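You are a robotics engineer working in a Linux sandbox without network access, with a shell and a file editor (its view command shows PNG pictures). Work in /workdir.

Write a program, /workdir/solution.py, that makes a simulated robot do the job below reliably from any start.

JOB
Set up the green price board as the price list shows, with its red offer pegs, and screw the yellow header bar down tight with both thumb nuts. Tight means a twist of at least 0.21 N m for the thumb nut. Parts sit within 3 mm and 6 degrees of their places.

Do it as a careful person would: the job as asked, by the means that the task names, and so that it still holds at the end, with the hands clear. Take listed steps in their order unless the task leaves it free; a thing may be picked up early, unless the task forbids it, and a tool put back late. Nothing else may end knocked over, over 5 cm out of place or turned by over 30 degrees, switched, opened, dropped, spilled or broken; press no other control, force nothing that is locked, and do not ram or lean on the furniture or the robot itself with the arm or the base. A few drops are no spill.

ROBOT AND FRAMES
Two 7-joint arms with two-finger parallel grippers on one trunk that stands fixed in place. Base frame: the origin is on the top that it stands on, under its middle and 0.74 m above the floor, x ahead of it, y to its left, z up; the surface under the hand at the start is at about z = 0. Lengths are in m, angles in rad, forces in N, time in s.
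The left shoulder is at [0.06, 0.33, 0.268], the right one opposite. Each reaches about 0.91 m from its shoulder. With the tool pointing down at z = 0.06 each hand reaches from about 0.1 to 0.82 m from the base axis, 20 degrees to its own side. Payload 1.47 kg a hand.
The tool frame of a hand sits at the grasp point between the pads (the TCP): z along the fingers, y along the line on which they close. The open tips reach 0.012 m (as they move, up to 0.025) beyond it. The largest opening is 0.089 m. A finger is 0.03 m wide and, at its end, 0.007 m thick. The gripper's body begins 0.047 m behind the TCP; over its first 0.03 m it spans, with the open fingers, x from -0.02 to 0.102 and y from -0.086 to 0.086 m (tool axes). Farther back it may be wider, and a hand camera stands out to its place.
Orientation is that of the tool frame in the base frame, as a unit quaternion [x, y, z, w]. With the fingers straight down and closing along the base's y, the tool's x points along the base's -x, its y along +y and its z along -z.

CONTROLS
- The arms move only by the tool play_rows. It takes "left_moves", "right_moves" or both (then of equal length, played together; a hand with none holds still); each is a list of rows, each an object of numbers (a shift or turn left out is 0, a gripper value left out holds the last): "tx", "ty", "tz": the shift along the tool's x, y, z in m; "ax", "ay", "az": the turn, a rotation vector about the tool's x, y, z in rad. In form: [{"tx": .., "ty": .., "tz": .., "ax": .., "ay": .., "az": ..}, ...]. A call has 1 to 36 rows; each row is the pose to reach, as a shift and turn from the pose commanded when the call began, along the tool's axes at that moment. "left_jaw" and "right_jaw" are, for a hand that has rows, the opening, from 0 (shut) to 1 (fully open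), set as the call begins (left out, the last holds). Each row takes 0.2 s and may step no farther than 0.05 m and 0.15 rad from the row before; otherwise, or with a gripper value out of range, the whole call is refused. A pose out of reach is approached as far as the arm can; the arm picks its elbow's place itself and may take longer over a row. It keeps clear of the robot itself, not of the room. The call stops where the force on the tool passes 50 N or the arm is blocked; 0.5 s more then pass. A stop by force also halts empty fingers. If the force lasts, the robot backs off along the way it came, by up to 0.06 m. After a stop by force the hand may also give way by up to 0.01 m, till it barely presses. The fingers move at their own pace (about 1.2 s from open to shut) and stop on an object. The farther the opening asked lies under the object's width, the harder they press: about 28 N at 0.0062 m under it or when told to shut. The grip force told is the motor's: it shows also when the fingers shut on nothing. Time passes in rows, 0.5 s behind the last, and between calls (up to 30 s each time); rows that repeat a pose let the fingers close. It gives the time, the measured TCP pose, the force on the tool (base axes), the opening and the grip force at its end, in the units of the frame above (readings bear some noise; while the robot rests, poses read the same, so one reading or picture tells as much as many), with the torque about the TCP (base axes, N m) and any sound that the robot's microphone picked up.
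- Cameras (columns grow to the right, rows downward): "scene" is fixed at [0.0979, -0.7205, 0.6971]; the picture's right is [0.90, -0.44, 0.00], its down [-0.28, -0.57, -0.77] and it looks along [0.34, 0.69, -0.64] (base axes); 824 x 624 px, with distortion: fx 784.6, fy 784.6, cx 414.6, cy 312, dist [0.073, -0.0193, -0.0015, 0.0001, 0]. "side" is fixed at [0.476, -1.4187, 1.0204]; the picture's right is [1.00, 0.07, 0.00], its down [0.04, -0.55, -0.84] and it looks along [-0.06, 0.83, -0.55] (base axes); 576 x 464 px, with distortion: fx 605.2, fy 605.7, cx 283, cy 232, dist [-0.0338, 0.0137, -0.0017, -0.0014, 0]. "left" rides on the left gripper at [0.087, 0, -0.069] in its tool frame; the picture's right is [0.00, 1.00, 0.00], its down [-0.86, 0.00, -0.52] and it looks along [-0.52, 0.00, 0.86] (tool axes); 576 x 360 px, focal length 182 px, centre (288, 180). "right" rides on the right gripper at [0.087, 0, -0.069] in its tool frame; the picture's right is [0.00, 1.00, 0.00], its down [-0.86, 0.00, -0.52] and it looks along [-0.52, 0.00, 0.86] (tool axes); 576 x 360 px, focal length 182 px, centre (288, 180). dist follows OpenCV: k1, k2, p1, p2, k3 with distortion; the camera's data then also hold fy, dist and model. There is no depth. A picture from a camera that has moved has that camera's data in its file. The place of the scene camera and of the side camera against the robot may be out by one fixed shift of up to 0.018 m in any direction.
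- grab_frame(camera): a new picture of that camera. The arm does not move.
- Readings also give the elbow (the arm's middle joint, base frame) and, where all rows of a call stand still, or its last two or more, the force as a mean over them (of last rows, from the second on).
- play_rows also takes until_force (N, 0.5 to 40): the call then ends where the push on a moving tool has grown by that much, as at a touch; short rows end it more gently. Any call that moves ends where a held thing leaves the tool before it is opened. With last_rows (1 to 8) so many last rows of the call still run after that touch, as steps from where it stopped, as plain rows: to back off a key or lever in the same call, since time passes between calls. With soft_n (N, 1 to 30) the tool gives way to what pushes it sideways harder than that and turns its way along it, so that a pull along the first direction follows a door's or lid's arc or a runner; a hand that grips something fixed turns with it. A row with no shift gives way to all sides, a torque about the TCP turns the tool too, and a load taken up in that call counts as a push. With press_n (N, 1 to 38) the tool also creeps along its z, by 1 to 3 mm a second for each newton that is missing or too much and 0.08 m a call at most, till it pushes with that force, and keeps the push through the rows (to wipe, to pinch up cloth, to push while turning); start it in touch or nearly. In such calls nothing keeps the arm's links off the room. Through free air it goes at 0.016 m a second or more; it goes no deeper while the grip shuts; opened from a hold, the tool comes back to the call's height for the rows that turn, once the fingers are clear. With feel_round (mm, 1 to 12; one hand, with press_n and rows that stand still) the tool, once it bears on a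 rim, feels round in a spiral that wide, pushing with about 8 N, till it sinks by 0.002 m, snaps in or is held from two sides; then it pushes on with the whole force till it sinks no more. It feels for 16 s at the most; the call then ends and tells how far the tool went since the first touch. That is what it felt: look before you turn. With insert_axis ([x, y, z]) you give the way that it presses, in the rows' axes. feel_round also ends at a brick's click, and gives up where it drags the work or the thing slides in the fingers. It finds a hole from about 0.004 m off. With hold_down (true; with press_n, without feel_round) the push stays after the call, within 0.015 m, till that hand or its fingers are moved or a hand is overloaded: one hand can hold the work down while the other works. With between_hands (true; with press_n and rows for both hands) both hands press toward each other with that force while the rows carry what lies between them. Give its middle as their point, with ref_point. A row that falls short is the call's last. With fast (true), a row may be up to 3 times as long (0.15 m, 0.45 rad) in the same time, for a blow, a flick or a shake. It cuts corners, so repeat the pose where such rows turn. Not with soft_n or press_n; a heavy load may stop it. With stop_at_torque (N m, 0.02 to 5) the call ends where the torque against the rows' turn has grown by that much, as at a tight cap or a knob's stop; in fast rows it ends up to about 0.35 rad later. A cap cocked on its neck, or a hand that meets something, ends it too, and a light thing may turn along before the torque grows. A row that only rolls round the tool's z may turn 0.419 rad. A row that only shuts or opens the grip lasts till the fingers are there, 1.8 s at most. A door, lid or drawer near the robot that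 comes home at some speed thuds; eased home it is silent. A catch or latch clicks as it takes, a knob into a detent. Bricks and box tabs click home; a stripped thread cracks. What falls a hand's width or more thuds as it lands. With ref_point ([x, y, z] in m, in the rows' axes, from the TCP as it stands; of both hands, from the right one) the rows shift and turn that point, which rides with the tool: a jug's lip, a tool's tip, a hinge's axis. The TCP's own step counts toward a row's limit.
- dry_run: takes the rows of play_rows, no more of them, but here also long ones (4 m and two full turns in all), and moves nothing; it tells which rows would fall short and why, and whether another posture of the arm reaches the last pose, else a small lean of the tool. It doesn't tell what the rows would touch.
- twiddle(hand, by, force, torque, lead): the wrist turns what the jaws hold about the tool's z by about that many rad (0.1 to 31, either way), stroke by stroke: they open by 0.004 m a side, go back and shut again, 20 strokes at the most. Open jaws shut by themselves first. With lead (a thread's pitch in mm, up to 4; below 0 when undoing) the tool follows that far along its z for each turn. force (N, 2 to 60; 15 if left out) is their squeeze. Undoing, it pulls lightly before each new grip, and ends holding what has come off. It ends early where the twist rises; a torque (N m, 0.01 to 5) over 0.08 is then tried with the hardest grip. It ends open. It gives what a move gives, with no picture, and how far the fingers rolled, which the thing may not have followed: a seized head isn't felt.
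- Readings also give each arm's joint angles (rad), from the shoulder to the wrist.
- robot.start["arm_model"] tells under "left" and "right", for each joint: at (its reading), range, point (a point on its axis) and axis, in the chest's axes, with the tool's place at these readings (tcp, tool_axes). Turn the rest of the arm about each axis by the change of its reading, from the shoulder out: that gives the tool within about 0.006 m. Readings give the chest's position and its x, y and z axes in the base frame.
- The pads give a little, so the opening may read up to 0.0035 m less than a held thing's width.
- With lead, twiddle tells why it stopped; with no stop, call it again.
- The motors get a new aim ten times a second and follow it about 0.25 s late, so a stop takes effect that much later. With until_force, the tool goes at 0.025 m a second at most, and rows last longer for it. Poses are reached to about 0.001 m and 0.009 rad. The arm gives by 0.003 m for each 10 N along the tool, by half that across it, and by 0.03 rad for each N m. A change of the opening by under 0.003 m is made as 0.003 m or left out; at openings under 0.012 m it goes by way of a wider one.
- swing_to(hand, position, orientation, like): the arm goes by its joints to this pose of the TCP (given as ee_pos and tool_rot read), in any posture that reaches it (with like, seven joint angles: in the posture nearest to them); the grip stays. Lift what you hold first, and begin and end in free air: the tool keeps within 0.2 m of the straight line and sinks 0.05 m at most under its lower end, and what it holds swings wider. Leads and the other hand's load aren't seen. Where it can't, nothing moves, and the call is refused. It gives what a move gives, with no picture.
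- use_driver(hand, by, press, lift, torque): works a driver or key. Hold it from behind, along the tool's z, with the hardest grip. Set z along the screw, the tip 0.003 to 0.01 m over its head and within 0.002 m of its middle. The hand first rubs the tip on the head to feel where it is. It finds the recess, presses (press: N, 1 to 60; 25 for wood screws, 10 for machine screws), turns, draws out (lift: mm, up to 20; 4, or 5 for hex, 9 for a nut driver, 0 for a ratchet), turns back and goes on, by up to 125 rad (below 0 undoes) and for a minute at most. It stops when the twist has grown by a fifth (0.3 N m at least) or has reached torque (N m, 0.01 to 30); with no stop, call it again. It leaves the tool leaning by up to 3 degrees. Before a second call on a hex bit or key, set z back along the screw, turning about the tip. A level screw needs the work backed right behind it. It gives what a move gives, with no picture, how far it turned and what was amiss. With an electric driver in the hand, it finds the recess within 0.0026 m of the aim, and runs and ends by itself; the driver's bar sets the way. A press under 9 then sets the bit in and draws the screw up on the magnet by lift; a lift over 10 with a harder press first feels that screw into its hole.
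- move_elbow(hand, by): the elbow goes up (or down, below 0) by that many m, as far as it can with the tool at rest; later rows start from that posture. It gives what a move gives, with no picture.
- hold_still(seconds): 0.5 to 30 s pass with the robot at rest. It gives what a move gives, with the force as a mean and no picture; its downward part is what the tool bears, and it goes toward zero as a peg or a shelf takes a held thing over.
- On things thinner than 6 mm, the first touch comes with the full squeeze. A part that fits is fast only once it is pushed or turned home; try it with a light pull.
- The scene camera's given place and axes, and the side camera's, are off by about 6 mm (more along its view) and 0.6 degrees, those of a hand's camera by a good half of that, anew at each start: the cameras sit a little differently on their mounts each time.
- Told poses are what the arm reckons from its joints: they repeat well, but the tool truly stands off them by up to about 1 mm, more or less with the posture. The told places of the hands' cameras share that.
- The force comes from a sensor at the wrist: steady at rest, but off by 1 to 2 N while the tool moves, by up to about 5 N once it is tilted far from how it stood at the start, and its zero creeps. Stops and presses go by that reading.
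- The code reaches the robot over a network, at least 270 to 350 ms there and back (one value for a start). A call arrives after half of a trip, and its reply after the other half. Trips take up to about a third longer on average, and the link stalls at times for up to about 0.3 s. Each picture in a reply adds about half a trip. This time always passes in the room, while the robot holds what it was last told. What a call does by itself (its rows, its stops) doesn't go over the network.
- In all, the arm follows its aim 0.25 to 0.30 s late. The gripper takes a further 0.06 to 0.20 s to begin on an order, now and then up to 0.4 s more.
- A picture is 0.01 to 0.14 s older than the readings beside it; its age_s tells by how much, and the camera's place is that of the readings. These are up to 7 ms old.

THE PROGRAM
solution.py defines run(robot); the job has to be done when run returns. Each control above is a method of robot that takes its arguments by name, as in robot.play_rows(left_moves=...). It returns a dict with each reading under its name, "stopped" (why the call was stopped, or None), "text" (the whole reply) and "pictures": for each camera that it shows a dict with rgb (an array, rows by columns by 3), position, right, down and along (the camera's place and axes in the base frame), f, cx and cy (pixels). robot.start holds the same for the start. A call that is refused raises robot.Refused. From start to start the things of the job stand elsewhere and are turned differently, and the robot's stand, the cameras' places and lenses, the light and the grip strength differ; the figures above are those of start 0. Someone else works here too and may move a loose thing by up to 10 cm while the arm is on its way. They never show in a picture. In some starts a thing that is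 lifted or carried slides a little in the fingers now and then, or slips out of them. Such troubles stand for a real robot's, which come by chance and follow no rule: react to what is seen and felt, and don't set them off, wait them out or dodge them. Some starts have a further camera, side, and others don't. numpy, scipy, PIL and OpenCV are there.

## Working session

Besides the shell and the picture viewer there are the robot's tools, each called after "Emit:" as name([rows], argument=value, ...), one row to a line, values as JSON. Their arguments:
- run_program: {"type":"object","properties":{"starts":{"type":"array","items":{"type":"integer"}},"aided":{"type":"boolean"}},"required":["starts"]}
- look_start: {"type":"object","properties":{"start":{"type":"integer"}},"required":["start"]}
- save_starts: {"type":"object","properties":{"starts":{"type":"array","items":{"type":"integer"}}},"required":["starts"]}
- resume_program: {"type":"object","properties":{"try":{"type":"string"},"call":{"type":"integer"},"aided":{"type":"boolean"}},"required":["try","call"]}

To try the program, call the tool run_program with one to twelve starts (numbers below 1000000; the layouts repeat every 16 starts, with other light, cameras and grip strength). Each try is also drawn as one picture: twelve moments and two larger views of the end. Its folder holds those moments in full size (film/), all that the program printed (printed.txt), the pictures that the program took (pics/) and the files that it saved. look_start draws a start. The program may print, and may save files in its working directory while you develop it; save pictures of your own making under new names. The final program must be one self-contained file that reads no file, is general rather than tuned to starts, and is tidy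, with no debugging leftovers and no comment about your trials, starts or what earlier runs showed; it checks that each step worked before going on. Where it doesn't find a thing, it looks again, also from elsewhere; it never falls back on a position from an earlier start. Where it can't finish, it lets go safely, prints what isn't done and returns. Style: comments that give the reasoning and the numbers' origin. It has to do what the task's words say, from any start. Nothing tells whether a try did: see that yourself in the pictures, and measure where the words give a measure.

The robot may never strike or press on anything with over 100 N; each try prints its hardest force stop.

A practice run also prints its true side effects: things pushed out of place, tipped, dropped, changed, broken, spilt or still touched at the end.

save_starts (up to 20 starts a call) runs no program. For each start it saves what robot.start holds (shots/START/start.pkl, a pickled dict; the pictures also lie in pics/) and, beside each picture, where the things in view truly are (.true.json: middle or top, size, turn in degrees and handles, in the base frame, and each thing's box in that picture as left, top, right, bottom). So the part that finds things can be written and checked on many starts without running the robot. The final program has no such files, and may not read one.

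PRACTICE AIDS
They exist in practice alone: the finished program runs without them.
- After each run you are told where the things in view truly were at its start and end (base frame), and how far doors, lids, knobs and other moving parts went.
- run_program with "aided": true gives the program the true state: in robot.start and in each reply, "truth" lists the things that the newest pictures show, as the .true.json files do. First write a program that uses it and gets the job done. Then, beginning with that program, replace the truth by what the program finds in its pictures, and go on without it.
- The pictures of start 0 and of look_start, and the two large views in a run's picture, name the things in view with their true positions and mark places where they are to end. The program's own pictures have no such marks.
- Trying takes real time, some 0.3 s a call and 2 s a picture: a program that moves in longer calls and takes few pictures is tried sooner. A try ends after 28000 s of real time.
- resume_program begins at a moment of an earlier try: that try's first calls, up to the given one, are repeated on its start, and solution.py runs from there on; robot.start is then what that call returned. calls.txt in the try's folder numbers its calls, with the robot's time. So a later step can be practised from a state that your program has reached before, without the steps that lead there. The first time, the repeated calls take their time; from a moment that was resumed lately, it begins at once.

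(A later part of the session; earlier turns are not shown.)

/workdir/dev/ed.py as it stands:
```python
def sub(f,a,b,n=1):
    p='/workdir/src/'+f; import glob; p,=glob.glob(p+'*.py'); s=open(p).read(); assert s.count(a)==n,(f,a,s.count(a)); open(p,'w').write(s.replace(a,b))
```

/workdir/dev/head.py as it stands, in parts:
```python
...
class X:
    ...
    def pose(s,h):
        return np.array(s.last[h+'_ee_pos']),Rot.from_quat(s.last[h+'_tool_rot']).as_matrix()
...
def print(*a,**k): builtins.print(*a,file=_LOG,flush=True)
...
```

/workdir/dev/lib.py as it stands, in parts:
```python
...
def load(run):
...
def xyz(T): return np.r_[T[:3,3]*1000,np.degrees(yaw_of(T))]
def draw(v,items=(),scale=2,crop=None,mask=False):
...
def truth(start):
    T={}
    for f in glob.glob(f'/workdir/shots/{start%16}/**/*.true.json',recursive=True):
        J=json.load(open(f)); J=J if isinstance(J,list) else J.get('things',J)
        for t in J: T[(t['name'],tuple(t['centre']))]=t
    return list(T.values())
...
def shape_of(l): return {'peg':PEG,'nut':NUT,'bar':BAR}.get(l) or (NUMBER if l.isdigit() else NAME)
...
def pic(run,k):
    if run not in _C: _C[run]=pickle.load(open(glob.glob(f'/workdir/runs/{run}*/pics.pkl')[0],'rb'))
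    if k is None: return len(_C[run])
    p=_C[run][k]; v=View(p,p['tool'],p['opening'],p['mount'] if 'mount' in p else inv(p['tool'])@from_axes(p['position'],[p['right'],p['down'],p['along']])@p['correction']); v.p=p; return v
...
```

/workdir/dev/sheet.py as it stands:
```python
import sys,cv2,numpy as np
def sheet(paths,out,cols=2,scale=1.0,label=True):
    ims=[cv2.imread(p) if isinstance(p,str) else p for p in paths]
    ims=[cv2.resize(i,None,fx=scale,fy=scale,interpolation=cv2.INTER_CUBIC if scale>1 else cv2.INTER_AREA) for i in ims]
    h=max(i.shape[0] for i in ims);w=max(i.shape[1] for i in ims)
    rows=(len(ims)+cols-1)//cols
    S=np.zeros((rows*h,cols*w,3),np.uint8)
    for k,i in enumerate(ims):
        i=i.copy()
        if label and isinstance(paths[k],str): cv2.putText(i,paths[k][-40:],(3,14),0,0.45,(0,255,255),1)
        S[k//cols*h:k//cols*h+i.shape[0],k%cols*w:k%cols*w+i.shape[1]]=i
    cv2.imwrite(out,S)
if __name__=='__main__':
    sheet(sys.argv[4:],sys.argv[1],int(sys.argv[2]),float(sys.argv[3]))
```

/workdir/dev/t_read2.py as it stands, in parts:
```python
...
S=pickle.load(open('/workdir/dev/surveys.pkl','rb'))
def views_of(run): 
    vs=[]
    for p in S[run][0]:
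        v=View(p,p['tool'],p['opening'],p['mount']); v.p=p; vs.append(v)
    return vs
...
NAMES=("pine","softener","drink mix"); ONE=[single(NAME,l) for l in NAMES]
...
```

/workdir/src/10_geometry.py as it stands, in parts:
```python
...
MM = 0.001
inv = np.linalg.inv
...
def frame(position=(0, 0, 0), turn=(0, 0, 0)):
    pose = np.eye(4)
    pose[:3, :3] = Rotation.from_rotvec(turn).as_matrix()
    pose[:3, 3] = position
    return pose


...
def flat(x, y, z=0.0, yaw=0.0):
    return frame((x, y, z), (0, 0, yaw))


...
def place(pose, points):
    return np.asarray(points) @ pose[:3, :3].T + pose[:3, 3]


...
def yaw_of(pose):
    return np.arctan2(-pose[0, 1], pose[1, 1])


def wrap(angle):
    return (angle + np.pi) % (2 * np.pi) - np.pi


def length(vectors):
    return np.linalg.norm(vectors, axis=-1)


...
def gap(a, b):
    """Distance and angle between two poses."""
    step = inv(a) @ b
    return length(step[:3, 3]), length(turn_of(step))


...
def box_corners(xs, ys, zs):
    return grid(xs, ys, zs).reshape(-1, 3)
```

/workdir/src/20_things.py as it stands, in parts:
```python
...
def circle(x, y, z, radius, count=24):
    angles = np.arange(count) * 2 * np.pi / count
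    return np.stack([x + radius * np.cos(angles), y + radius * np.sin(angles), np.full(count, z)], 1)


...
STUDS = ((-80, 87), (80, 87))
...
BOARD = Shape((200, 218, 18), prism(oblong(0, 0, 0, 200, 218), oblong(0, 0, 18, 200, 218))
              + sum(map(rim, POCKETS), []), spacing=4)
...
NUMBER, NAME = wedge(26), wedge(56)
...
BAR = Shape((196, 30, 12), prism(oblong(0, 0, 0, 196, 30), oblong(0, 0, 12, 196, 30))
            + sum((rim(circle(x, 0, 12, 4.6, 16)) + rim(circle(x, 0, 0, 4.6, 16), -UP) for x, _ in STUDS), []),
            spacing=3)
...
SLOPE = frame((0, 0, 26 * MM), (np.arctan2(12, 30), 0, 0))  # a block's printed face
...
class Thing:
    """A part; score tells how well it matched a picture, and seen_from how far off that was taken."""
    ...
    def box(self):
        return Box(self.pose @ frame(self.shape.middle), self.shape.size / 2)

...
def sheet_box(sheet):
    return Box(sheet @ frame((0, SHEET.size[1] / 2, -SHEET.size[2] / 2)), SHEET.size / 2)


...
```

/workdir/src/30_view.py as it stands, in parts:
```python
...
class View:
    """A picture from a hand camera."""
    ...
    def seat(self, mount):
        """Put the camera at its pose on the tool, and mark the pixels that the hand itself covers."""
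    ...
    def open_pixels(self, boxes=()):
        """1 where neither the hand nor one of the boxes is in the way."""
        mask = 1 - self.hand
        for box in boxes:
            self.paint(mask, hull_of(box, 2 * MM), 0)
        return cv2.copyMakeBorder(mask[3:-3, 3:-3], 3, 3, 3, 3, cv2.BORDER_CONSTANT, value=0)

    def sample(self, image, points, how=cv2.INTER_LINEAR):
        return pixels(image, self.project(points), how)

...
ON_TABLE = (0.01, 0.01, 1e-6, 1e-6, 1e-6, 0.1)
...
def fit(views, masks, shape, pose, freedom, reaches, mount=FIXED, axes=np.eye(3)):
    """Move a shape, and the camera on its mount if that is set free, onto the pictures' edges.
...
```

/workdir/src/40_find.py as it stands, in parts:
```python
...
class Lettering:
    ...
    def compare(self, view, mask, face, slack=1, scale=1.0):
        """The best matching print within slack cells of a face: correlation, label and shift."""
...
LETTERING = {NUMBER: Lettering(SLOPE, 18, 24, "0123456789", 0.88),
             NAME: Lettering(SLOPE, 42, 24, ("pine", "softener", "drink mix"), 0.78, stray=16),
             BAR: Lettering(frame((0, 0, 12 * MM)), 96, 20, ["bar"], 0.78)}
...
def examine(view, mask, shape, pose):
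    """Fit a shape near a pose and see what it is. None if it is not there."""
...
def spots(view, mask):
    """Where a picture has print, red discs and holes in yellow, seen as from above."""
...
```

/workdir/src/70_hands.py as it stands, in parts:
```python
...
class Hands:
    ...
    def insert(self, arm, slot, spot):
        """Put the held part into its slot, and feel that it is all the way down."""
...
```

Emit:
run_program(starts=[77,66,109,108,112,114])

```text
start 77: the program ran to its end; ended at 266 s after 120 calls; force stops 0; side effects: none; picture: runs/041_start77/film.png
truly, at the start (base frame, m): price board middle [0.351, 0.173, 0.023], turned -6.0 degrees; pine name block middle [0.335, 0.008, 0.016], turned -69.0 degrees; number one block middle [0.394, 0.401, 0.016], turned -80.0 degrees; number two block middle [0.167, 0.332, 0.016], turned -103.0 degrees; number zero block middle [0.475, 0.341, 0.016], turned -92.0 degrees; offer peg middle [0.287, -0.101, 0.012], turned -9.0 degrees; softener name block middle [0.421, -0.02, 0.016], turned -102.0 degrees; number one block middle [0.348, 0.325, 0.016], turned -73.0 degrees; number seven block middle [0.283, 0.332, 0.016], turned -83.0 degrees; number five block middle [0.456, 0.426, 0.016], turned -94.0 degrees; drink mix name block middle [0.181, 0.067, 0.016], turned -63.0 degrees; number three block middle [0.274, 0.446, 0.016], turned -122.0 degrees; number four block middle [0.409, 0.324, 0.016], turned -80.0 degrees; number nine block middle [0.241, 0.378, 0.016], turned -87.0 degrees; offer peg middle [0.086, -0.042, 0.012], turned -27.0 degrees; header bar middle [0.486, -0.065, 0.006], turned -90.0 degrees
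truly, at the end (base frame, m): price board middle [0.351, 0.173, 0.023], turned -6.0 degrees; pine name block middle [0.335, 0.008, 0.016], turned -69.0 degrees; number one block middle [0.394, 0.401, 0.016], turned -80.0 degrees; number two block middle [0.167, 0.332, 0.016], turned -103.0 degrees; number zero block middle [0.475, 0.341, 0.016], turned -92.0 degrees; offer peg middle [0.287, -0.101, 0.012], turned -9.0 degrees; softener name block middle [0.421, -0.02, 0.016], turned -102.0 degrees; number one block middle [0.348, 0.325, 0.016], turned -73.0 degrees; number seven block middle [0.283, 0.332, 0.016], turned -83.0 degrees; number five block middle [0.456, 0.426, 0.016], turned -94.0 degrees; drink mix name block middle [0.181, 0.067, 0.016], turned -63.0 degrees; number three block middle [0.274, 0.446, 0.016], turned -122.0 degrees; number four block middle [0.409, 0.324, 0.016], turned -80.0 degrees; number nine block middle [0.241, 0.378, 0.016], turned -87.0 degrees; offer peg middle [0.086, -0.042, 0.012], turned -27.0 degrees; header bar middle [0.486, -0.065, 0.006], turned -90.0 degrees
OVER BUDGET

start 66: the program ran to its end; ended at 305 s after 119 calls; force stops 0; side effects: none; picture: runs/041_start66/film.png
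truly, at the start (base frame, m): price board middle [0.402, 0.013, 0.023], turned -171.0 degrees; pine name block middle [0.328, -0.175, 0.016], turned -87.0 degrees; number one block middle [0.424, 0.258, 0.016], turned -72.0 degrees; number two block middle [0.162, 0.218, 0.016], turned -99.0 degrees; number zero block middle [0.454, 0.172, 0.016], turned -99.0 degrees; offer peg middle [0.241, -0.005, 0.012], turned 75.0 degrees; softener name block middle [0.42, -0.168, 0.016], turned -126.0 degrees; number one block middle [0.251, 0.114, 0.016], turned -81.0 degrees; number seven block middle [0.221, 0.055, 0.016], turned -119.0 degrees; number five block middle [0.501, 0.237, 0.016], turned -97.0 degrees; drink mix name block middle [0.2, -0.072, 0.016], turned -51.0 degrees; number three block middle [0.335, 0.356, 0.016], turned -78.0 degrees; number four block middle [0.326, 0.178, 0.016], turned -96.0 degrees; number nine block middle [0.281, 0.239, 0.016], turned -114.0 degrees; offer peg middle [0.303, -0.261, 0.012], turned -156.0 degrees; header bar middle [0.616, -0.277, 0.006], turned -8.0 degrees
truly, at the end (base frame, m): price board middle [0.402, 0.013, 0.023], turned -171.0 degrees; pine name block middle [0.328, -0.175, 0.016], turned -87.0 degrees; number one block middle [0.424, 0.258, 0.016], turned -72.0 degrees; number two block middle [0.162, 0.218, 0.016], turned -99.0 degrees; number zero block middle [0.454, 0.172, 0.016], turned -99.0 degrees; offer peg middle [0.241, -0.005, 0.012], turned 75.0 degrees; softener name block middle [0.42, -0.168, 0.016], turned -126.0 degrees; number one block middle [0.251, 0.114, 0.016], turned -81.0 degrees; number seven block middle [0.221, 0.055, 0.016], turned -119.0 degrees; number five block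 middle [0.501, 0.237, 0.016], turned -97.0 degrees; drink mix name block middle [0.2, -0.072, 0.016], turned -51.0 degrees; number three block middle [0.335, 0.356, 0.016], turned -78.0 degrees; number four block middle [0.326, 0.178, 0.016], turned -96.0 degrees; number nine block middle [0.281, 0.239, 0.016], turned -114.0 degrees; offer peg middle [0.303, -0.261, 0.012], turned -156.0 degrees; header bar middle [0.616, -0.277, 0.006], turned -8.0 degrees
OVER BUDGET

start 109: the program ran to its end; ended at 312 s after 140 calls; force stops 0; side effects: none; picture: runs/041_start109/film.png
truly, at the start (base frame, m): price board middle [0.351, 0.173, 0.023], turned -6.0 degrees; pine name block middle [0.335, 0.008, 0.016], turned -69.0 degrees; number one block middle [0.393, 0.401, 0.016], turned -80.0 degrees; number two block middle [0.167, 0.332, 0.016], turned -103.0 degrees; number zero block middle [0.474, 0.341, 0.016], turned -92.0 degrees; offer peg middle [0.287, -0.101, 0.012], turned -9.0 degrees; softener name block middle [0.421, -0.02, 0.016], turned -102.0 degrees; number one block middle [0.348, 0.325, 0.016], turned -73.0 degrees; number seven block middle [0.282, 0.332, 0.016], turned -83.0 degrees; number five block middle [0.456, 0.426, 0.016], turned -94.0 degrees; drink mix name block middle [0.181, 0.067, 0.016], turned -63.0 degrees; number three block middle [0.274, 0.446, 0.016], turned -122.0 degrees; number four block middle [0.409, 0.324, 0.016], turned -80.0 degrees; number nine block middle [0.24, 0.378, 0.016], turned -87.0 degrees; offer peg middle [0.086, -0.042, 0.012], turned -27.0 degrees; header bar middle [0.486, -0.065, 0.006], turned -90.0 degrees
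truly, at the end (base frame, m): price board middle [0.351, 0.173, 0.023], turned -6.0 degrees; pine name block middle [0.335, 0.008, 0.016], turned -69.0 degrees; number one block middle [0.393, 0.401, 0.016], turned -80.0 degrees; number two block middle [0.167, 0.332, 0.016], turned -103.0 degrees; number zero block middle [0.474, 0.341, 0.016], turned -92.0 degrees; offer peg middle [0.287, -0.101, 0.012], turned -9.0 degrees; softener name block middle [0.421, -0.02, 0.016], turned -102.0 degrees; number one block middle [0.348, 0.325, 0.016], turned -73.0 degrees; number seven block middle [0.282, 0.332, 0.016], turned -83.0 degrees; number five block middle [0.456, 0.426, 0.016], turned -94.0 degrees; drink mix name block middle [0.181, 0.067, 0.016], turned -63.0 degrees; number three block middle [0.274, 0.446, 0.016], turned -122.0 degrees; number four block middle [0.409, 0.324, 0.016], turned -80.0 degrees; number nine block middle [0.24, 0.378, 0.016], turned -87.0 degrees; offer peg middle [0.086, -0.042, 0.012], turned -27.0 degrees; header bar middle [0.486, -0.065, 0.006], turned -90.0 degrees
OVER BUDGET

start 108: the program ran to its end; ended at 345 s after 149 calls; force stops 0; side effects: none; picture: runs/041_start108/film.png
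truly, at the start (base frame, m): price board middle [0.35, 0.02, 0.023], turned 93.0 degrees; pine name block middle [0.313, -0.151, 0.016], turned -79.0 degrees; number one block middle [0.422, 0.233, 0.016], turned -79.0 degrees; number two block middle [0.185, 0.219, 0.016], turned -94.0 degrees; number zero block middle [0.46, 0.186, 0.016], turned -100.0 degrees; offer peg middle [0.116, -0.163, 0.012], turned -165.0 degrees; softener name block middle [0.452, -0.153, 0.016], turned -71.0 degrees; number one block middle [0.344, 0.192, 0.016], turned -80.0 degrees; number seven block middle [0.211, 0.158, 0.016], turned -100.0 degrees; number five block middle [0.477, 0.269, 0.016], turned -78.0 degrees; drink mix name block middle [0.241, -0.143, 0.016], turned -99.0 degrees; number three block middle [0.275, 0.293, 0.016], turned -98.0 degrees; number four block middle [0.407, 0.155, 0.016], turned -96.0 degrees; number nine block middle [0.24, 0.226, 0.016], turned -91.0 degrees; offer peg middle [0.177, -0.267, 0.012], turned -34.0 degrees; header bar middle [0.6, -0.295, 0.006], turned -177.0 degrees
truly, at the end (base frame, m): price board middle [0.35, 0.02, 0.023], turned 93.0 degrees; pine name block middle [0.313, -0.151, 0.016], turned -79.0 degrees; number one block middle [0.422, 0.233, 0.016], turned -79.0 degrees; number two block middle [0.185, 0.219, 0.016], turned -94.0 degrees; number zero block middle [0.46, 0.186, 0.016], turned -100.0 degrees; offer peg middle [0.116, -0.163, 0.012], turned -165.0 degrees; softener name block middle [0.452, -0.153, 0.016], turned -71.0 degrees; number one block middle [0.344, 0.192, 0.016], turned -80.0 degrees; number seven block middle [0.211, 0.158, 0.016], turned -100.0 degrees; number five block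 middle [0.477, 0.269, 0.016], turned -78.0 degrees; drink mix name block middle [0.241, -0.143, 0.016], turned -99.0 degrees; number three block middle [0.275, 0.293, 0.016], turned -98.0 degrees; number four block middle [0.407, 0.155, 0.016], turned -96.0 degrees; number nine block middle [0.24, 0.226, 0.016], turned -91.0 degrees; offer peg middle [0.177, -0.267, 0.012], turned -34.0 degrees; header bar middle [0.6, -0.295, 0.006], turned -177.0 degrees
OVER BUDGET

start 112: the program ran to its end; ended at 287 s after 121 calls; force stops 0; side effects: none; picture: runs/041_start112/film.png
truly, at the start (base frame, m): price board middle [0.387, 0.028, 0.023], turned 83.0 degrees; pine name block middle [0.317, -0.145, 0.016], turned -85.0 degrees; number one block middle [0.382, 0.246, 0.016], turned -82.0 degrees; number two block middle [0.274, 0.319, 0.016], turned -66.0 degrees; number zero block middle [0.489, 0.173, 0.016], turned -80.0 degrees; offer peg middle [0.666, -0.252, 0.012], turned -72.0 degrees; softener name block middle [0.405, -0.197, 0.016], turned -96.0 degrees; number one block middle [0.232, 0.096, 0.016], turned -74.0 degrees; number seven block middle [0.173, 0.043, 0.016], turned -89.0 degrees; number five block middle [0.48, 0.272, 0.016], turned -77.0 degrees; drink mix name block middle [0.177, -0.025, 0.016], turned -119.0 degrees; number three block middle [0.327, 0.339, 0.016], turned -61.0 degrees; number four block middle [0.382, 0.196, 0.016], turned -62.0 degrees; number nine block middle [0.177, 0.23, 0.016], turned -103.0 degrees; offer peg middle [0.353, -0.216, 0.012], turned -132.0 degrees; header bar middle [0.473, -0.203, 0.006], turned -97.0 degrees
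truly, at the end (base frame, m): price board middle [0.387, 0.028, 0.023], turned 83.0 degrees; pine name block middle [0.317, -0.145, 0.016], turned -85.0 degrees; number one block middle [0.382, 0.246, 0.016], turned -82.0 degrees; number two block middle [0.274, 0.319, 0.016], turned -66.0 degrees; number zero block middle [0.489, 0.173, 0.016], turned -80.0 degrees; offer peg middle [0.666, -0.252, 0.012], turned -72.0 degrees; softener name block middle [0.405, -0.197, 0.016], turned -96.0 degrees; number one block middle [0.232, 0.096, 0.016], turned -74.0 degrees; number seven block middle [0.173, 0.043, 0.016], turned -89.0 degrees; number five block middle [0.48, 0.272, 0.016], turned -77.0 degrees; drink mix name block middle [0.177, -0.025, 0.016], turned -119.0 degrees; number three block middle [0.327, 0.339, 0.016], turned -61.0 degrees; number four block middle [0.382, 0.196, 0.016], turned -62.0 degrees; number nine block middle [0.177, 0.23, 0.016], turned -103.0 degrees; offer peg middle [0.353, -0.216, 0.012], turned -132.0 degrees; header bar middle [0.473, -0.203, 0.006], turned -97.0 degrees
OVER BUDGET

start 114: the program ran to its end; ended at 262 s after 111 calls; force stops 0; side effects: none; picture: runs/041_start114/film.png
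truly, at the start (base frame, m): price board middle [0.402, 0.013, 0.023], turned -171.0 degrees; pine name block middle [0.328, -0.175, 0.016], turned -87.0 degrees; number one block middle [0.424, 0.258, 0.016], turned -72.0 degrees; number two block middle [0.162, 0.218, 0.016], turned -99.0 degrees; number zero block middle [0.454, 0.172, 0.016], turned -99.0 degrees; offer peg middle [0.241, -0.006, 0.012], turned 75.0 degrees; softener name block middle [0.42, -0.168, 0.016], turned -126.0 degrees; number one block middle [0.251, 0.114, 0.016], turned -81.0 degrees; number seven block middle [0.221, 0.054, 0.016], turned -119.0 degrees; number five block middle [0.501, 0.237, 0.016], turned -97.0 degrees; drink mix name block middle [0.199, -0.072, 0.016], turned -51.0 degrees; number three block middle [0.336, 0.355, 0.016], turned -78.0 degrees; number four block middle [0.326, 0.178, 0.016], turned -96.0 degrees; number nine block middle [0.281, 0.239, 0.016], turned -114.0 degrees; offer peg middle [0.303, -0.261, 0.012], turned -156.0 degrees; header bar middle [0.616, -0.277, 0.006], turned -8.0 degrees
truly, at the end (base frame, m): price board middle [0.402, 0.013, 0.023], turned -171.0 degrees; pine name block middle [0.328, -0.175, 0.016], turned -87.0 degrees; number one block middle [0.424, 0.258, 0.016], turned -72.0 degrees; number two block middle [0.162, 0.218, 0.016], turned -99.0 degrees; number zero block middle [0.454, 0.172, 0.016], turned -99.0 degrees; offer peg middle [0.241, -0.006, 0.012], turned 75.0 degrees; softener name block middle [0.42, -0.168, 0.016], turned -126.0 degrees; number one block middle [0.251, 0.114, 0.016], turned -81.0 degrees; number seven block middle [0.221, 0.054, 0.016], turned -119.0 degrees; number five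 block middle [0.501, 0.237, 0.016], turned -97.0 degrees; drink mix name block middle [0.199, -0.072, 0.016], turned -51.0 degrees; number three block middle [0.336, 0.355, 0.016], turned -78.0 degrees; number four block middle [0.326, 0.178, 0.016], turned -96.0 degrees; number nine block middle [0.281, 0.239, 0.016], turned -114.0 degrees; offer peg middle [0.303, -0.261, 0.012], turned -156.0 degrees; header bar middle [0.616, -0.277, 0.006], turned -8.0 degrees
OVER BUDGET
```

```bash
cd /workdir; for s in 77 66 109 108 112 114; do echo == $s; cut -c1-210 runs/041_start$s/log.txt | sed "s/'//g" | grep -v "calibrate\|OVER\|empty\|crowded" ; done
```

```text
== 77
list p120ps175d349p [527.6, 162.5, 0.8, -89.5] [0, 1, 1, 2, 3, 4, 5, 6, 7, 8, 9, bar, drink mix, nut, peg, peg, pine, softener] []
#16search left [426.1 173.1 200. ] [0, 1, 1, 2, 3, 4, 5, 6, 7, 8, 9, bar, drink mix, nut, peg, peg, pine, softener]
#17search left [201.1 -51.9 200. ] [0, 1, 1, 2, 3, 4, 5, 6, 7, 8, 9, bar, drink mix, nut, peg, peg, pine, softener]
#18search left [ 351.1 -126.9  200. ] [0, 1, 1, 2, 3, 4, 5, 6, 7, 8, 9, bar, drink mix, nut, nut, peg, peg, pine, softener]
SEARCH DONE [] 189.5 107.3
#19search left [351.1 473.1 200. ] [0, 1, 1, 2, 3, 4, 5, 6, 7, 8, 9, bar, drink mix, nut, nut, peg, peg, pine, softener, softener]
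#20search left [201.1 398.1 200. ] [0, 1, 1, 2, 3, 4, 5, 6, 7, 8, 9, bar, drink mix, nut, nut, peg, peg, pine, softener, softener]
  no route right [230.1, -500.0, 349.9, 45.1] [126.1, 98.1, 200.0, -161.6]
#21search left [126.1  98.1 200. ] [0, 1, 1, 2, 3, 4, 5, 6, 7, 8, 9, bar, drink mix, nut, nut, peg, peg, pine, softener, softener]
#22search left [426.1 -51.9 200. ] [0, 1, 1, 2, 3, 4, 5, 6, 7, 8, 9, bar, drink mix, nut, nut, peg, peg, pine, softener, softener]
#23search left [426.1 398.1 200. ] [0, 1, 1, 2, 3, 4, 5, 6, 7, 8, 9, bar, drink mix, nut, nut, peg, peg, pine, softener, softener]
EXHAUSTED 5 20.175863664000005
real 359 cpu 96
== 66
list p120ps175d349p [529.1, 19.4, 1.4, -89.7] [0, 1, 1, 2, 3, 4, 5, 6, 7, 8, 9, drink mix, nut, nut, peg, peg, pine, softener] []
#14search left [ 251.4 -212.1  200. ] [0, 1, 1, 2, 3, 4, 5, 6, 7, 8, 9, drink mix, nut, nut, peg, peg, pine, softener]
#15search left [401.4 312.9 200. ] [0, 1, 1, 2, 3, 4, 5, 6, 7, 8, 9, drink mix, nut, nut, peg, peg, pine, softener]
#16search right [ 401.4 -287.1  200. ] [0, 1, 1, 2, 3, 4, 5, 6, 7, 8, 9, bar, drink mix, nut, nut, peg, peg, pine, softener]
SEARCH DONE [] 214.3 226.6
#17search right [251.4 237.9 200. ] [0, 1, 1, 2, 3, 4, 5, 6, 7, 8, 9, bar, drink mix, nut, nut, peg, peg, pine, softener]
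#18search right [401.4  12.9 200. ] [0, 1, 1, 2, 3, 4, 5, 6, 7, 8, 9, bar, drink mix, nut, nut, peg, peg, pine, softener]
#19search right [176.4  87.9 200. ] [0, 1, 1, 2, 3, 4, 5, 6, 7, 8, 9, bar, drink mix, nut, nut, peg, peg, pine, softener]
#20search left [ 476.4 -137.1  200. ] [0, 1, 1, 2, 3, 4, 5, 6, 7, 8, 9, bar, drink mix, nut, nut, peg, peg, pine, softener]
#21search left [176.4 -62.1 200. ] [0, 1, 1, 2, 3, 4, 5, 6, 7, 8, 9, bar, drink mix, nut, nut, peg, peg, pine, softener]
EXHAUSTED 5 20.133139904000004
real 371 cpu 89
== 109
  confirm 4 0.43 83 [410.0, 324.2, 0.0, -78.5]
list p120ps175d349p [527.6, 162.7, 1.0, -89.4] [0, 1, 1, 2, 3, 4, 5, 6, 7, 8, 9, bar, drink mix, nut, peg, peg, pine, softener] [4]
#16search left [426.4 173.5 200. ] [0, 1, 1, 2, 3, 4, 5, 6, 7, 8, 9, bar, drink mix, nut, peg, peg, pine, softener]
#17search left [351.4 473.5 200. ] [0, 1, 1, 2, 3, 4, 5, 6, 7, 8, 9, bar, drink mix, nut, peg, peg, pine, softener]
#18search left [ 351.4 -126.5  200. ] [0, 1, 1, 2, 3, 4, 5, 6, 7, 8, 9, bar, drink mix, nut, nut, peg, peg, pine, softener]
SEARCH DONE [] 203.7 112.0
  UNTWIST left [-3.   1.   2.7  2.3 -0.4  1.7  2.1] [-0.8 -0.8  0.   2.3 -0.   1.6  1.6]
  untwisted [-0.8 -0.8  0.   2.3  0.   1.6  1.6] [-0.1, 0.2, 0.3, -0.2] None
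#19search left [201.4 -51.5 200. ] [0, 1, 1, 2, 3, 4, 5, 6, 7, 8, 9, bar, drink mix, nut, nut, peg, peg, pine, softener]
#20search left [201.4 398.5 200. ] [0, 1, 1, 2, 3, 4, 5, 6, 7, 8, 9, bar, drink mix, nut, nut, peg, peg, pine, softener]
#21search left [126.4 173.5 200. ] [0, 1, 1, 2, 3, 4, 5, 6, 7, 8, 9, bar, drink mix, nut, nut, peg, peg, pine, softener]
#22search left [426.4 398.5 200. ] [0, 1, 1, 2, 3, 4, 5, 6, 7, 8, 9, bar, drink mix, nut, nut, peg, peg, pine, softener]
#23search left [426.4 -51.5 200. ] [0, 1, 1, 2, 3, 4, 5, 6, 7, 8, 9, bar, drink mix, nut, nut, peg, peg, pine, softener]
  UNTWIST left [-3.   1.   2.7  2.3 -0.4  1.7  2.1] [-0.8 -0.8  0.   2.3 -0.   1.6  1.6]
  untwisted [-0.8 -0.8  0.   2.3  0.   1.6  1.6] [-0.0, -0.0, -0.1, -0.0] None
#24search left [126.4  23.5 200. ] [0, 1, 1, 2, 3, 4, 5, 6, 7, 8, 9, bar, drink mix, nut, nut, peg, peg, pine, softener]
EXHAUSTED 6 20.117734688
real 386 cpu 93
== 108
list p120ps175d349p [512.5, 72.3, 1.0, -89.3] [0, 1, 1, 2, 3, 4, 5, 6, 7, 8, 9, drink mix, nut, nut, peg, peg, pine, softener] []
#16search right [ 199.9 -205.3  200. ] [0, 1, 1, 2, 3, 4, 5, 6, 7, 8, 9, drink mix, nut, nut, peg, peg, pine, softener]
#17search right [349.9  19.7 200. ] [0, 1, 1, 2, 3, 4, 5, 6, 7, 8, 9, drink mix, nut, nut, peg, peg, pine, softener]
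#18search right [ 349.9 -280.3  200. ] [0, 1, 1, 2, 3, 4, 5, 6, 7, 8, 9, bar, drink mix, nut, nut, peg, peg, pine, softener]
SEARCH DONE [] 199.5 226.5
#19search left [349.9 319.7 200. ] [0, 1, 1, 2, 3, 4, 5, 6, 7, 8, 9, bar, drink mix, nut, nut, peg, peg, pine, softener]
#20search left [199.9 244.7 200. ] [0, 1, 1, 2, 3, 4, 5, 6, 7, 8, 9, bar, drink mix, nut, nut, peg, peg, pine, softener]
#21search right [ 574.9 -205.3  200. ] [0, 1, 1, 2, 3, 4, 5, 6, 7, 8, 9, bar, drink mix, nut, nut, peg, peg, pine, softener]
  UNTWIST right [-3.   1.   2.6  2.3 -0.4  1.8  2.2] [-0.8 -0.8  0.   2.3  0.   1.6  1.6]
  untwisted [-0.8 -0.8  0.   2.3  0.   1.6  1.6] [-0.4, -0.2, -0.3, -0.1] None
#22search left [124.9  94.7 200. ] [0, 1, 1, 2, 3, 4, 5, 6, 7, 8, 9, bar, drink mix, nut, nut, peg, peg, pine, softener]
#23search left [124.9 -55.3 200. ] [0, 1, 1, 2, 3, 4, 5, 6, 7, 8, 9, bar, drink mix, nut, nut, peg, peg, pine, softener]
#24search right [424.9 244.7 200. ] [0, 1, 1, 2, 3, 4, 5, 6, 7, 8, 9, bar, drink mix, nut, nut, peg, peg, pine, softener]
EXHAUSTED 6 20.887316225999996
real 397 cpu 92
== 112
list p120ps175d349p [527.3, 17.5, 1.2, -89.4] [0, 1, 1, 2, 3, 4, 5, 6, 7, 8, 9, bar, drink mix, nut, peg, peg, pine, softener] []
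#14search right [ 460.9 -196.9  200. ] [0, 1, 1, 2, 3, 4, 5, 6, 7, 8, 9, bar, drink mix, nut, peg, peg, pine, softener]
#15search right [ 235.9 -196.9  200. ] [0, 1, 1, 2, 3, 4, 5, 6, 7, 8, 9, bar, drink mix, nut, nut, peg, peg, pine, softener]
SEARCH DONE [] 181.5 199.8
#16search right [385.9  28.1 200. ] [0, 1, 1, 2, 3, 4, 5, 6, 7, 8, 9, bar, drink mix, nut, nut, peg, peg, pine, softener]
#17search left [385.9 328.1 200. ] [0, 1, 1, 2, 3, 4, 5, 6, 7, 8, 9, bar, drink mix, nut, nut, peg, peg, pine, softener]
#18search left [160.9 178.1 200. ] [0, 1, 1, 2, 3, 4, 5, 6, 7, 8, 9, bar, drink mix, nut, nut, peg, peg, pine, softener]
#19search left [160.9 -46.9 200. ] [0, 1, 1, 2, 3, 4, 5, 6, 7, 8, 9, bar, drink mix, nut, nut, peg, peg, pine, softener]
#20search left [310.9 253.1 200. ] [0, 1, 1, 2, 3, 4, 5, 6, 7, 8, 9, bar, drink mix, nut, nut, peg, peg, pine, softener]
#21search right [ 385.9 -271.9  200. ] [0, 1, 1, 2, 3, 4, 5, 6, 7, 8, 9, bar, drink mix, nut, nut, peg, peg, pine, softener]
EXHAUSTED 6 27.600537644
real 362 cpu 90
== 114
list p120ps175d349p [528.9, 20.0, 1.0, -90.1] [0, 1, 1, 2, 3, 4, 5, 6, 7, 8, 9, drink mix, nut, nut, peg, peg, pine, softener] []
#14search left [ 251.7 -212.4  200. ] [0, 1, 1, 2, 3, 4, 5, 6, 7, 8, 9, drink mix, nut, nut, peg, peg, pine, softener]
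#15search left [401.7  12.6 200. ] [0, 1, 1, 2, 3, 4, 5, 6, 7, 8, 9, drink mix, nut, nut, peg, peg, pine, softener]
#16search left [ 476.7 -212.4  200. ] [0, 1, 1, 2, 3, 4, 5, 6, 7, 8, 9, drink mix, nut, nut, peg, peg, pine, softener]
#17search left [401.7 312.6 200. ] [0, 1, 1, 2, 3, 4, 5, 6, 7, 8, 9, drink mix, nut, nut, peg, peg, pine, softener]
#18search left [251.7 237.6 200. ] [0, 1, 1, 2, 3, 4, 5, 6, 7, 8, 9, drink mix, nut, nut, peg, peg, pine, softener]
#19search left [176.7  87.6 200. ] [0, 1, 1, 2, 3, 4, 5, 6, 7, 8, 9, drink mix, nut, nut, peg, peg, pine, softener]
#20search left [176.7 -62.4 200. ] [0, 1, 1, 2, 3, 4, 5, 6, 7, 8, 9, drink mix, nut, nut, peg, peg, pine, softener]
#21search right [ 401.7 -287.4  200. ] [0, 1, 1, 2, 3, 4, 5, 6, 7, 8, 9, bar, drink mix, nut, nut, peg, peg, pine, softener]
SEARCH DONE [] 248.9 261.0
EXHAUSTED 0 1.1931533660000042
real 343 cpu 87
```

```bash
cd /workdir; python - <<'E'
import sys; sys.path.insert(0,'/workdir/dev')
from lib import *
ims=[]
p=pic('041_start77',20).p; v=pic('041_start77',19)
for l,T in p['loose']:
    if l=='softener':
        m=v.open_pixels(); f=fit([v],[m],NAME,T,ON_TABLE,(3,2,1.2)); print(xyz(T),f.support,f.count,LETTERING[NAME].compare(v,m,f.pose@SLOPE))
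ims.append(draw(v,[(shape_of(l),T,l) for l,T in p['loose']],1.5))
B=[T for l,T in pic('041_start66',18).p['loose'] if l=='bar'][0]
for k in (3,5,16):
    v=pic('041_start114',k); v.seat(pic('041_start114',21 if v.p['cam']=='right' else 20).p['mount']); ims.append(draw(v,[(BAR,B,'bar')],1.5)); print(k,length(v.eye-B[:3,3]),[length(v.eye-h) for h in place(B,[(-.08,0,0),(.08,0,0)])])
contact(ims,'/workdir/view/a.png',2)
E
```

```text
[ 421.52  -19.82   -0.   -101.55] 0.0 0 (0.0, None, array([0., 0., 0.]))
[359.01 690.52   0.   -94.35] 0.5375722543352601 173 (np.float32(0.73504144), 'softener', array([0., 0., 0.]))
3 0.4630741479131887 [np.float64(0.4266212918834917), np.float64(0.5095778706367773)]
5 0.4684913631149514 [np.float64(0.4272151964181447), np.float64(0.5188983432003003)]
16 0.3529738920839014 [np.float64(0.3075793043629414), np.float64(0.4091162530544643)]
```

View /workdir/view/a.png

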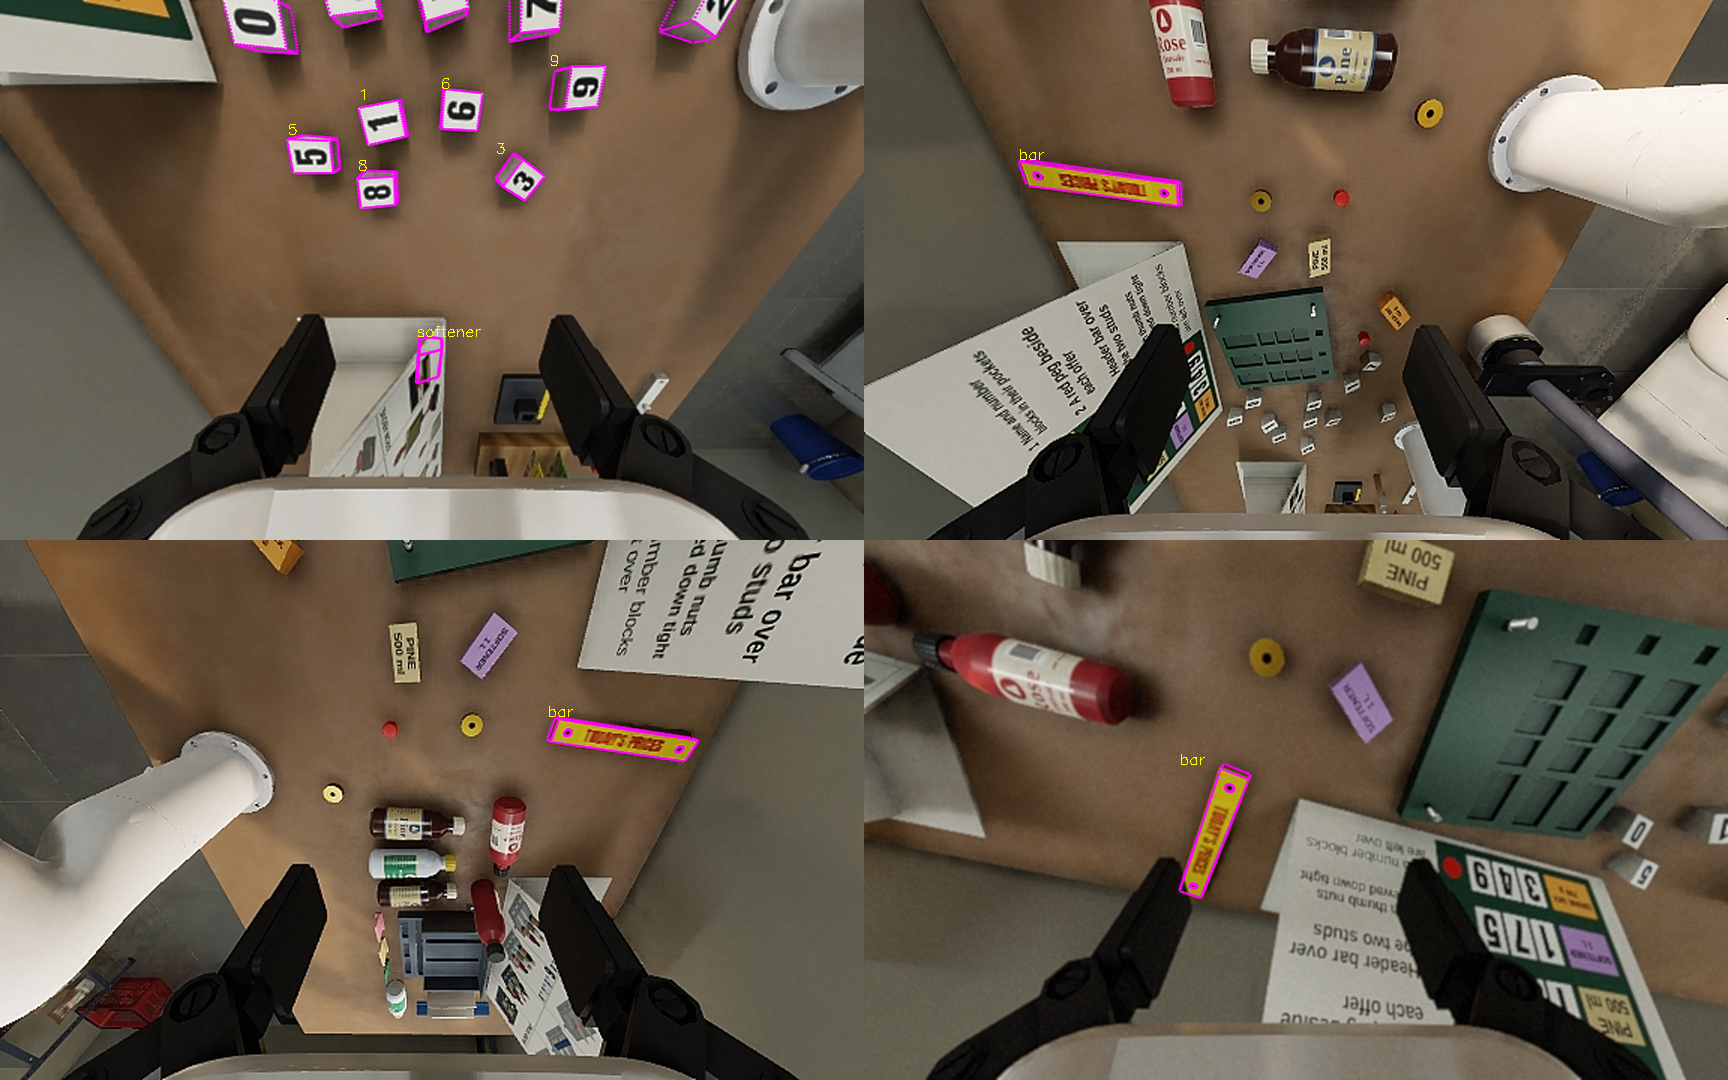

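```bash
cd /workdir; grep -n "^BAR" -A2 src/20_things.py; cat > dev/t_col.py <<'E'
import sys; sys.path.insert(0,'/workdir/dev')
from t_blk import *
cases=pickle.load(open('/workdir/dev/name_cases.pkl','rb')); R={l:[] for l in NAMES}; last=None; W=[]
face=box_corners(np.arange(-24,25,6)*MM,np.arange(-12,13,4)*MM,[0])
for run,i,l,T,near,_ in cases:
    if last!=(run,i): p=S[run][0][i]; v=View(p,p['tool'],p['opening'],p['mount']); mask=v.open_pixels([sheet_box(S[run][1])]); last=(run,i)
    x=examine(v,mask,NAME,T)
    if x and x.label==l:
        R[l].append([x.score,*np.median(v.sample(v.tint,place(x.pose@SLOPE,face)),0)])
        pts=place(S[run][1],box_corners(np.arange(60,200,20)*MM,np.arange(20,200,20)*MM,[0])); m=v.sample(v.open_pixels(),pts,0)>0
        if m.sum()>20: W.append([0,*np.median(v.sample(v.tint,pts[m]),0)])
for l,r in list(R.items())+[('paper',W)]: print(l,len(r)); print(np.percentile(r,(0,1,5,50,95,99,100),axis=0).T)
E
python dev/t_col.py
```

```text
87:BAR = Shape((196, 30, 12), prism(oblong(0, 0, 0, 196, 30), oblong(0, 0, 12, 196, 30))
88-            + sum((rim(circle(x, 0, 12, 4.6, 16)) + rim(circle(x, 0, 0, 4.6, 16), -UP) for x, _ in STUDS), []),
89-            spacing=3)
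pine 377
[[ 1.5   1.58  1.64  1.83  1.91  1.95  1.96]
 [-0.02 -0.01 -0.    0.04  0.08  0.1   0.11]
 [ 0.12  0.13  0.15  0.21  0.28  0.29  0.3 ]]
softener 309
[[ 1.57  1.59  1.66  1.83  1.93  1.95  1.96]
 [ 0.05  0.06  0.09  0.14  0.19  0.21  0.22]
 [-0.38 -0.36 -0.33 -0.26 -0.19 -0.16 -0.14]]
drink mix 253
[[1.55 1.61 1.69 1.85 1.92 1.94 1.96]
 [0.11 0.13 0.16 0.23 0.33 0.36 0.37]
 [0.48 0.49 0.52 0.72 0.83 0.87 0.92]]
paper 593
[[ 0.    0.    0.    0.    0.    0.    0.  ]
 [-0.06 -0.06 -0.06 -0.02  0.02  0.03  0.07]
 [-0.04 -0.03 -0.02  0.02  0.06  0.07  0.07]]
```

```bash
cd /workdir; python - <<'E'
import sys; sys.path.insert(0,'/workdir/dev')
from ed import sub
sub('40','''def freedom_of(shape):''','''# How yellow the names' faces are (cream, lilac, orange), as the log of green over blue. White paper has 0.
FACE_TINTS = {"pine": (0.08, 0.45), "softener": (-1.0, -0.08), "drink mix": (0.35, 2.0)}


def freedom_of(shape):''')
sub('40','''["bar"], 0.78)}


# How yellow''','''["bar"], 0.78)}

# How yellow''')
sub('40','''        match, label, _ = LETTERING[shape].compare(view, mask, found.pose @ LETTERING[shape].face)
        good = match > LETTERING[shape].least and match + found.support > 1.45
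''','''        face = found.pose @ LETTERING[shape].face
        match, label, _ = LETTERING[shape].compare(view, mask, face)
        low, high = FACE_TINTS.get(label, (-np.inf, np.inf))
        tint = np.median(view.sample(view.tint, place(face, circle(0, 0, 0, 12 * MM)))[:, 1])
        good = match > LETTERING[shape].least and match + found.support > 1.45 and low < tint < high
''')
sub('40','''    guesses += [(BAR, flat(*(a + b)[:2] / 2, 0, np.arctan2(*(b - a)[1::-1])))
                for a, b in itertools.permutations(holes, 2) if abs(length(b - a) - 0.16) < 0.008]
''','''    guesses += [(BAR, pose) for point in holes for pose in guess_bar(view, point)]
''')
sub('40','''def hue_contrast(''','''def guess_bar(view, hole):
    """The bar runs from a hole in the way in which the picture stays yellow; its print may face either side."""
    poses = [flat(*hole[:2], 0, yaw) @ frame((abs(STUDS[0][0]) * MM, 0, 0)) for yaw in np.radians(np.arange(360))]
    margins = box_corners(np.arange(-60, 91, 10), (-11, 11), [12]) * MM
    yellowness = view.sample(view.yellow, np.array([place(pose, margins) for pose in poses])).mean(1)
    return [poses[yellowness.argmax()] @ flat(0, 0, 0, turn) for turn in (0, np.pi)]


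def hue_contrast(''')
E
grep -n "^STUDS" src/20_things.py; grep -n "def circle" -A4 src/*.py; grep -n "examine(" src/*.py
cat > dev/t_bar2.py <<'E'
import sys; sys.path.insert(0,'/workdir/dev')
from t_read2 import *
tot=np.zeros(3); t=0;n=0
for run in list(S)[int(sys.argv[1])::2]:
    vs=views_of(run); st=int(run.split('start')[1]); sheet,board=S[run][1:]; B=[t for t in truth(st) if 'bar' in t['name']][0]; c=np.zeros(3,int); err=0
    for v in vs:
        mask=v.open_pixels([sheet_box(sheet)]); holes=spots(v,mask*v.open_pixels([Thing('b',BOARD,board).box()]))[2]
        old=[flat(*(a + b)[:2] / 2, 0, np.arctan2(*(b - a)[1::-1])) for a, b in itertools.permutations(holes, 2) if abs(length(b - a) - 0.16) < 0.008]
        t0=time.time(); new=[x for x in (examine(v,mask,BAR,p) for h in holes for p in guess_bar(v,h)) if x]; t+=time.time()-t0; n+=1
        e=[length(x.pose[:2,3]-B['centre'][:2])+.08*abs(wrap(yaw_of(x.pose)-np.radians(B['yaw']))) for x in new]; err=max(e+[err])
        c+=[any(examine(v,mask,BAR,p) for p in old),any(x<.01 for x in e),any(x>=.01 for x in e)]
    print(run[-2:],c,'%.0f'%(err*1000),end=' | '); tot+=c
print(tot,t/n)
E
export OMP_NUM_THREADS=1 OPENBLAS_NUM_THREADS=1; (python dev/t_bar2.py 0 > /tmp/a.txt 2>&1 & python dev/t_bar2.py 1 > /tmp/b.txt 2>&1; wait); cat /tmp/a.txt /tmp/b.txt
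```

```text
77:STUDS = ((-80, 87), (80, 87))
src/20_things.py:15:def circle(x, y, z, radius, count=24):
src/20_things.py-16-    angles = np.arange(count) * 2 * np.pi / count
src/20_things.py-17-    return np.stack([x + radius * np.cos(angles), y + radius * np.sin(angles), np.full(count, z)], 1)
src/20_things.py-18-
src/20_things.py-19-
src/40_find.py:92:def examine(view, mask, shape, pose):
src/40_find.py:145:    found = filter(None, (examine(view, mask, shape, pose) for shape, pose in guesses))
20 [4 5 0] 4 | 25 [3 7 0] 5 | 48 [2 9 0] 3 | 51 [2 5 0] 4 | 53 [4 2 0] 3 | 55 [2 3 0] 3 | 57 [4 5 0] 2 | 59 [1 4 0] 3 | 61 [4 5 0] 1 | 63 [3 6 0] 3 | 67 [2 5 0] 3 | 73 [4 7 0] 1 | 77 [4 6 0] 3 | 65 [4 6 0] 2 | 69 [4 3 0] 3 | 71 [1 2 0] 3 | 76 [0 2 0] 2 | 79 [3 6 0] 2 | 71 [1 2 0] 3 | 77 [4 6 0] 2 | [56. 96.  0.] 0.04205733145538129
22 [2 3 0] 3 | 26 [3 2 0] 3 | 50 [0 4 1] 255 | 52 [4 7 0] 2 | 54 [2 3 0] 3 | 56 [4 7 0] 4 | 58 [3 2 0] 2 | 60 [0 3 0] 2 | 62 [3 5 0] 4 | 66 [0 4 0] 2 | 72 [4 7 0] 2 | 75 [2 4 0] 2 | 64 [3 6 0] 9 | 68 [4 5 1] 253 | 70 [3 3 0] 1 | 74 [3 2 0] 2 | 78 [3 6 0] 2 | 66 [0 3 0] 2 | 74 [3 2 0] 2 | [46. 78.  2.] 0.036950918344350964
```

```bash
cd /workdir; python - <<'E'
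import sys; sys.path.insert(0,'/workdir/dev')
from t_read2 import *
ims=[]
for run in ['027_start53','038_start74','027_start50','038_start68']:
    vs=views_of(run); st=int(run.split('start')[1]); sheet,board=S[run][1:]; B=[t for t in truth(st) if 'bar' in t['name']][0]; T=flat(*B['centre'][:2],0,np.radians(B['yaw']))
    for i,v in enumerate(vs):
        mask=v.open_pixels([sheet_box(sheet)]); holes=spots(v,mask*v.open_pixels([Thing('b',BOARD,board).box()]))[2]
        old=[flat(*(a + b)[:2] / 2, 0, np.arctan2(*(b - a)[1::-1])) for a, b in itertools.permutations(holes, 2) if abs(length(b - a) - 0.16) < 0.008]
        G=[p for h in holes for p in guess_bar(v,h) if gap(p,T)[0]<.05]
        new=[x for x in (examine(v,mask,BAR,p) for p in G) if x]; o=[x for x in (examine(v,mask,BAR,p) for p in old) if x]
        if (o and not new) or any(gap(x.pose,T)[1]>1 for x in new):
            print(run,i,[xyz(inv(T)@p).round(1) for p in G[::2]],[(x.score,xyz(inv(T)@x.pose).round()) for x in new],'old',[xyz(inv(T)@p).round(1) for p in old[:1]])
            ims.append(draw(v,[(BAR,p) for p in G[::2]],2,(T[:3,3],150)))
contact(ims,'/workdir/view/a.png',5)
E
```

```text
027_start53 8 [array([   0.8,   -7.1,    0. , -176. ]), array([ 1.8, -6. ,  0. , -3. ])] [] old [array([   1.3,   -1.7,    0. , -179.9])]
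027_start53 11 [array([  -0.5,   -7. ,    0. , -177. ]), array([ 0.5, -7.1,  0. , -4. ])] [] old [array([  0.1,  -2.2,   0. , 179.6])]
038_start74 9 [array([  -3.5,   -8.8,    0. , -176. ]), array([-1.3, -9.4,  0. , -4. ])] [] old [array([  -2.4,   -3.5,    0. , -179.8])]
038_start74 14 [array([  -3.7,   -7.8,    0. , -176. ]), array([-1.8, -8.4,  0. , -3. ])] [] old [array([  -2.7,   -3.3,    0. , -179.3])]
027_start50 12 [array([1.3, 1.9, 0. , 1. ])] [(np.float64(1.8857458661617845), array([ 4., -1.,  0.,  0.])), (np.float64(1.7813098858418077), array([   4.,   -1.,    0., -180.]))] old []
038_start68 1 [array([-0.2, -2.9,  0. , -0. ])] [(np.float64(1.880343208968861), array([ 1., -1.,  0.,  0.])), (np.float64(1.769244383037312), array([   1.,   -1.,    0., -180.]))] old []
038_start68 15 [array([-39.2, -24. ,   0. , 150. ]), array([   1.4,   -4.4,    0. , -178. ]), array([ 0.7, -4.9,  0. , -2. ])] [] old [array([   1. ,   -1.9,    0. , -179.9])]
```

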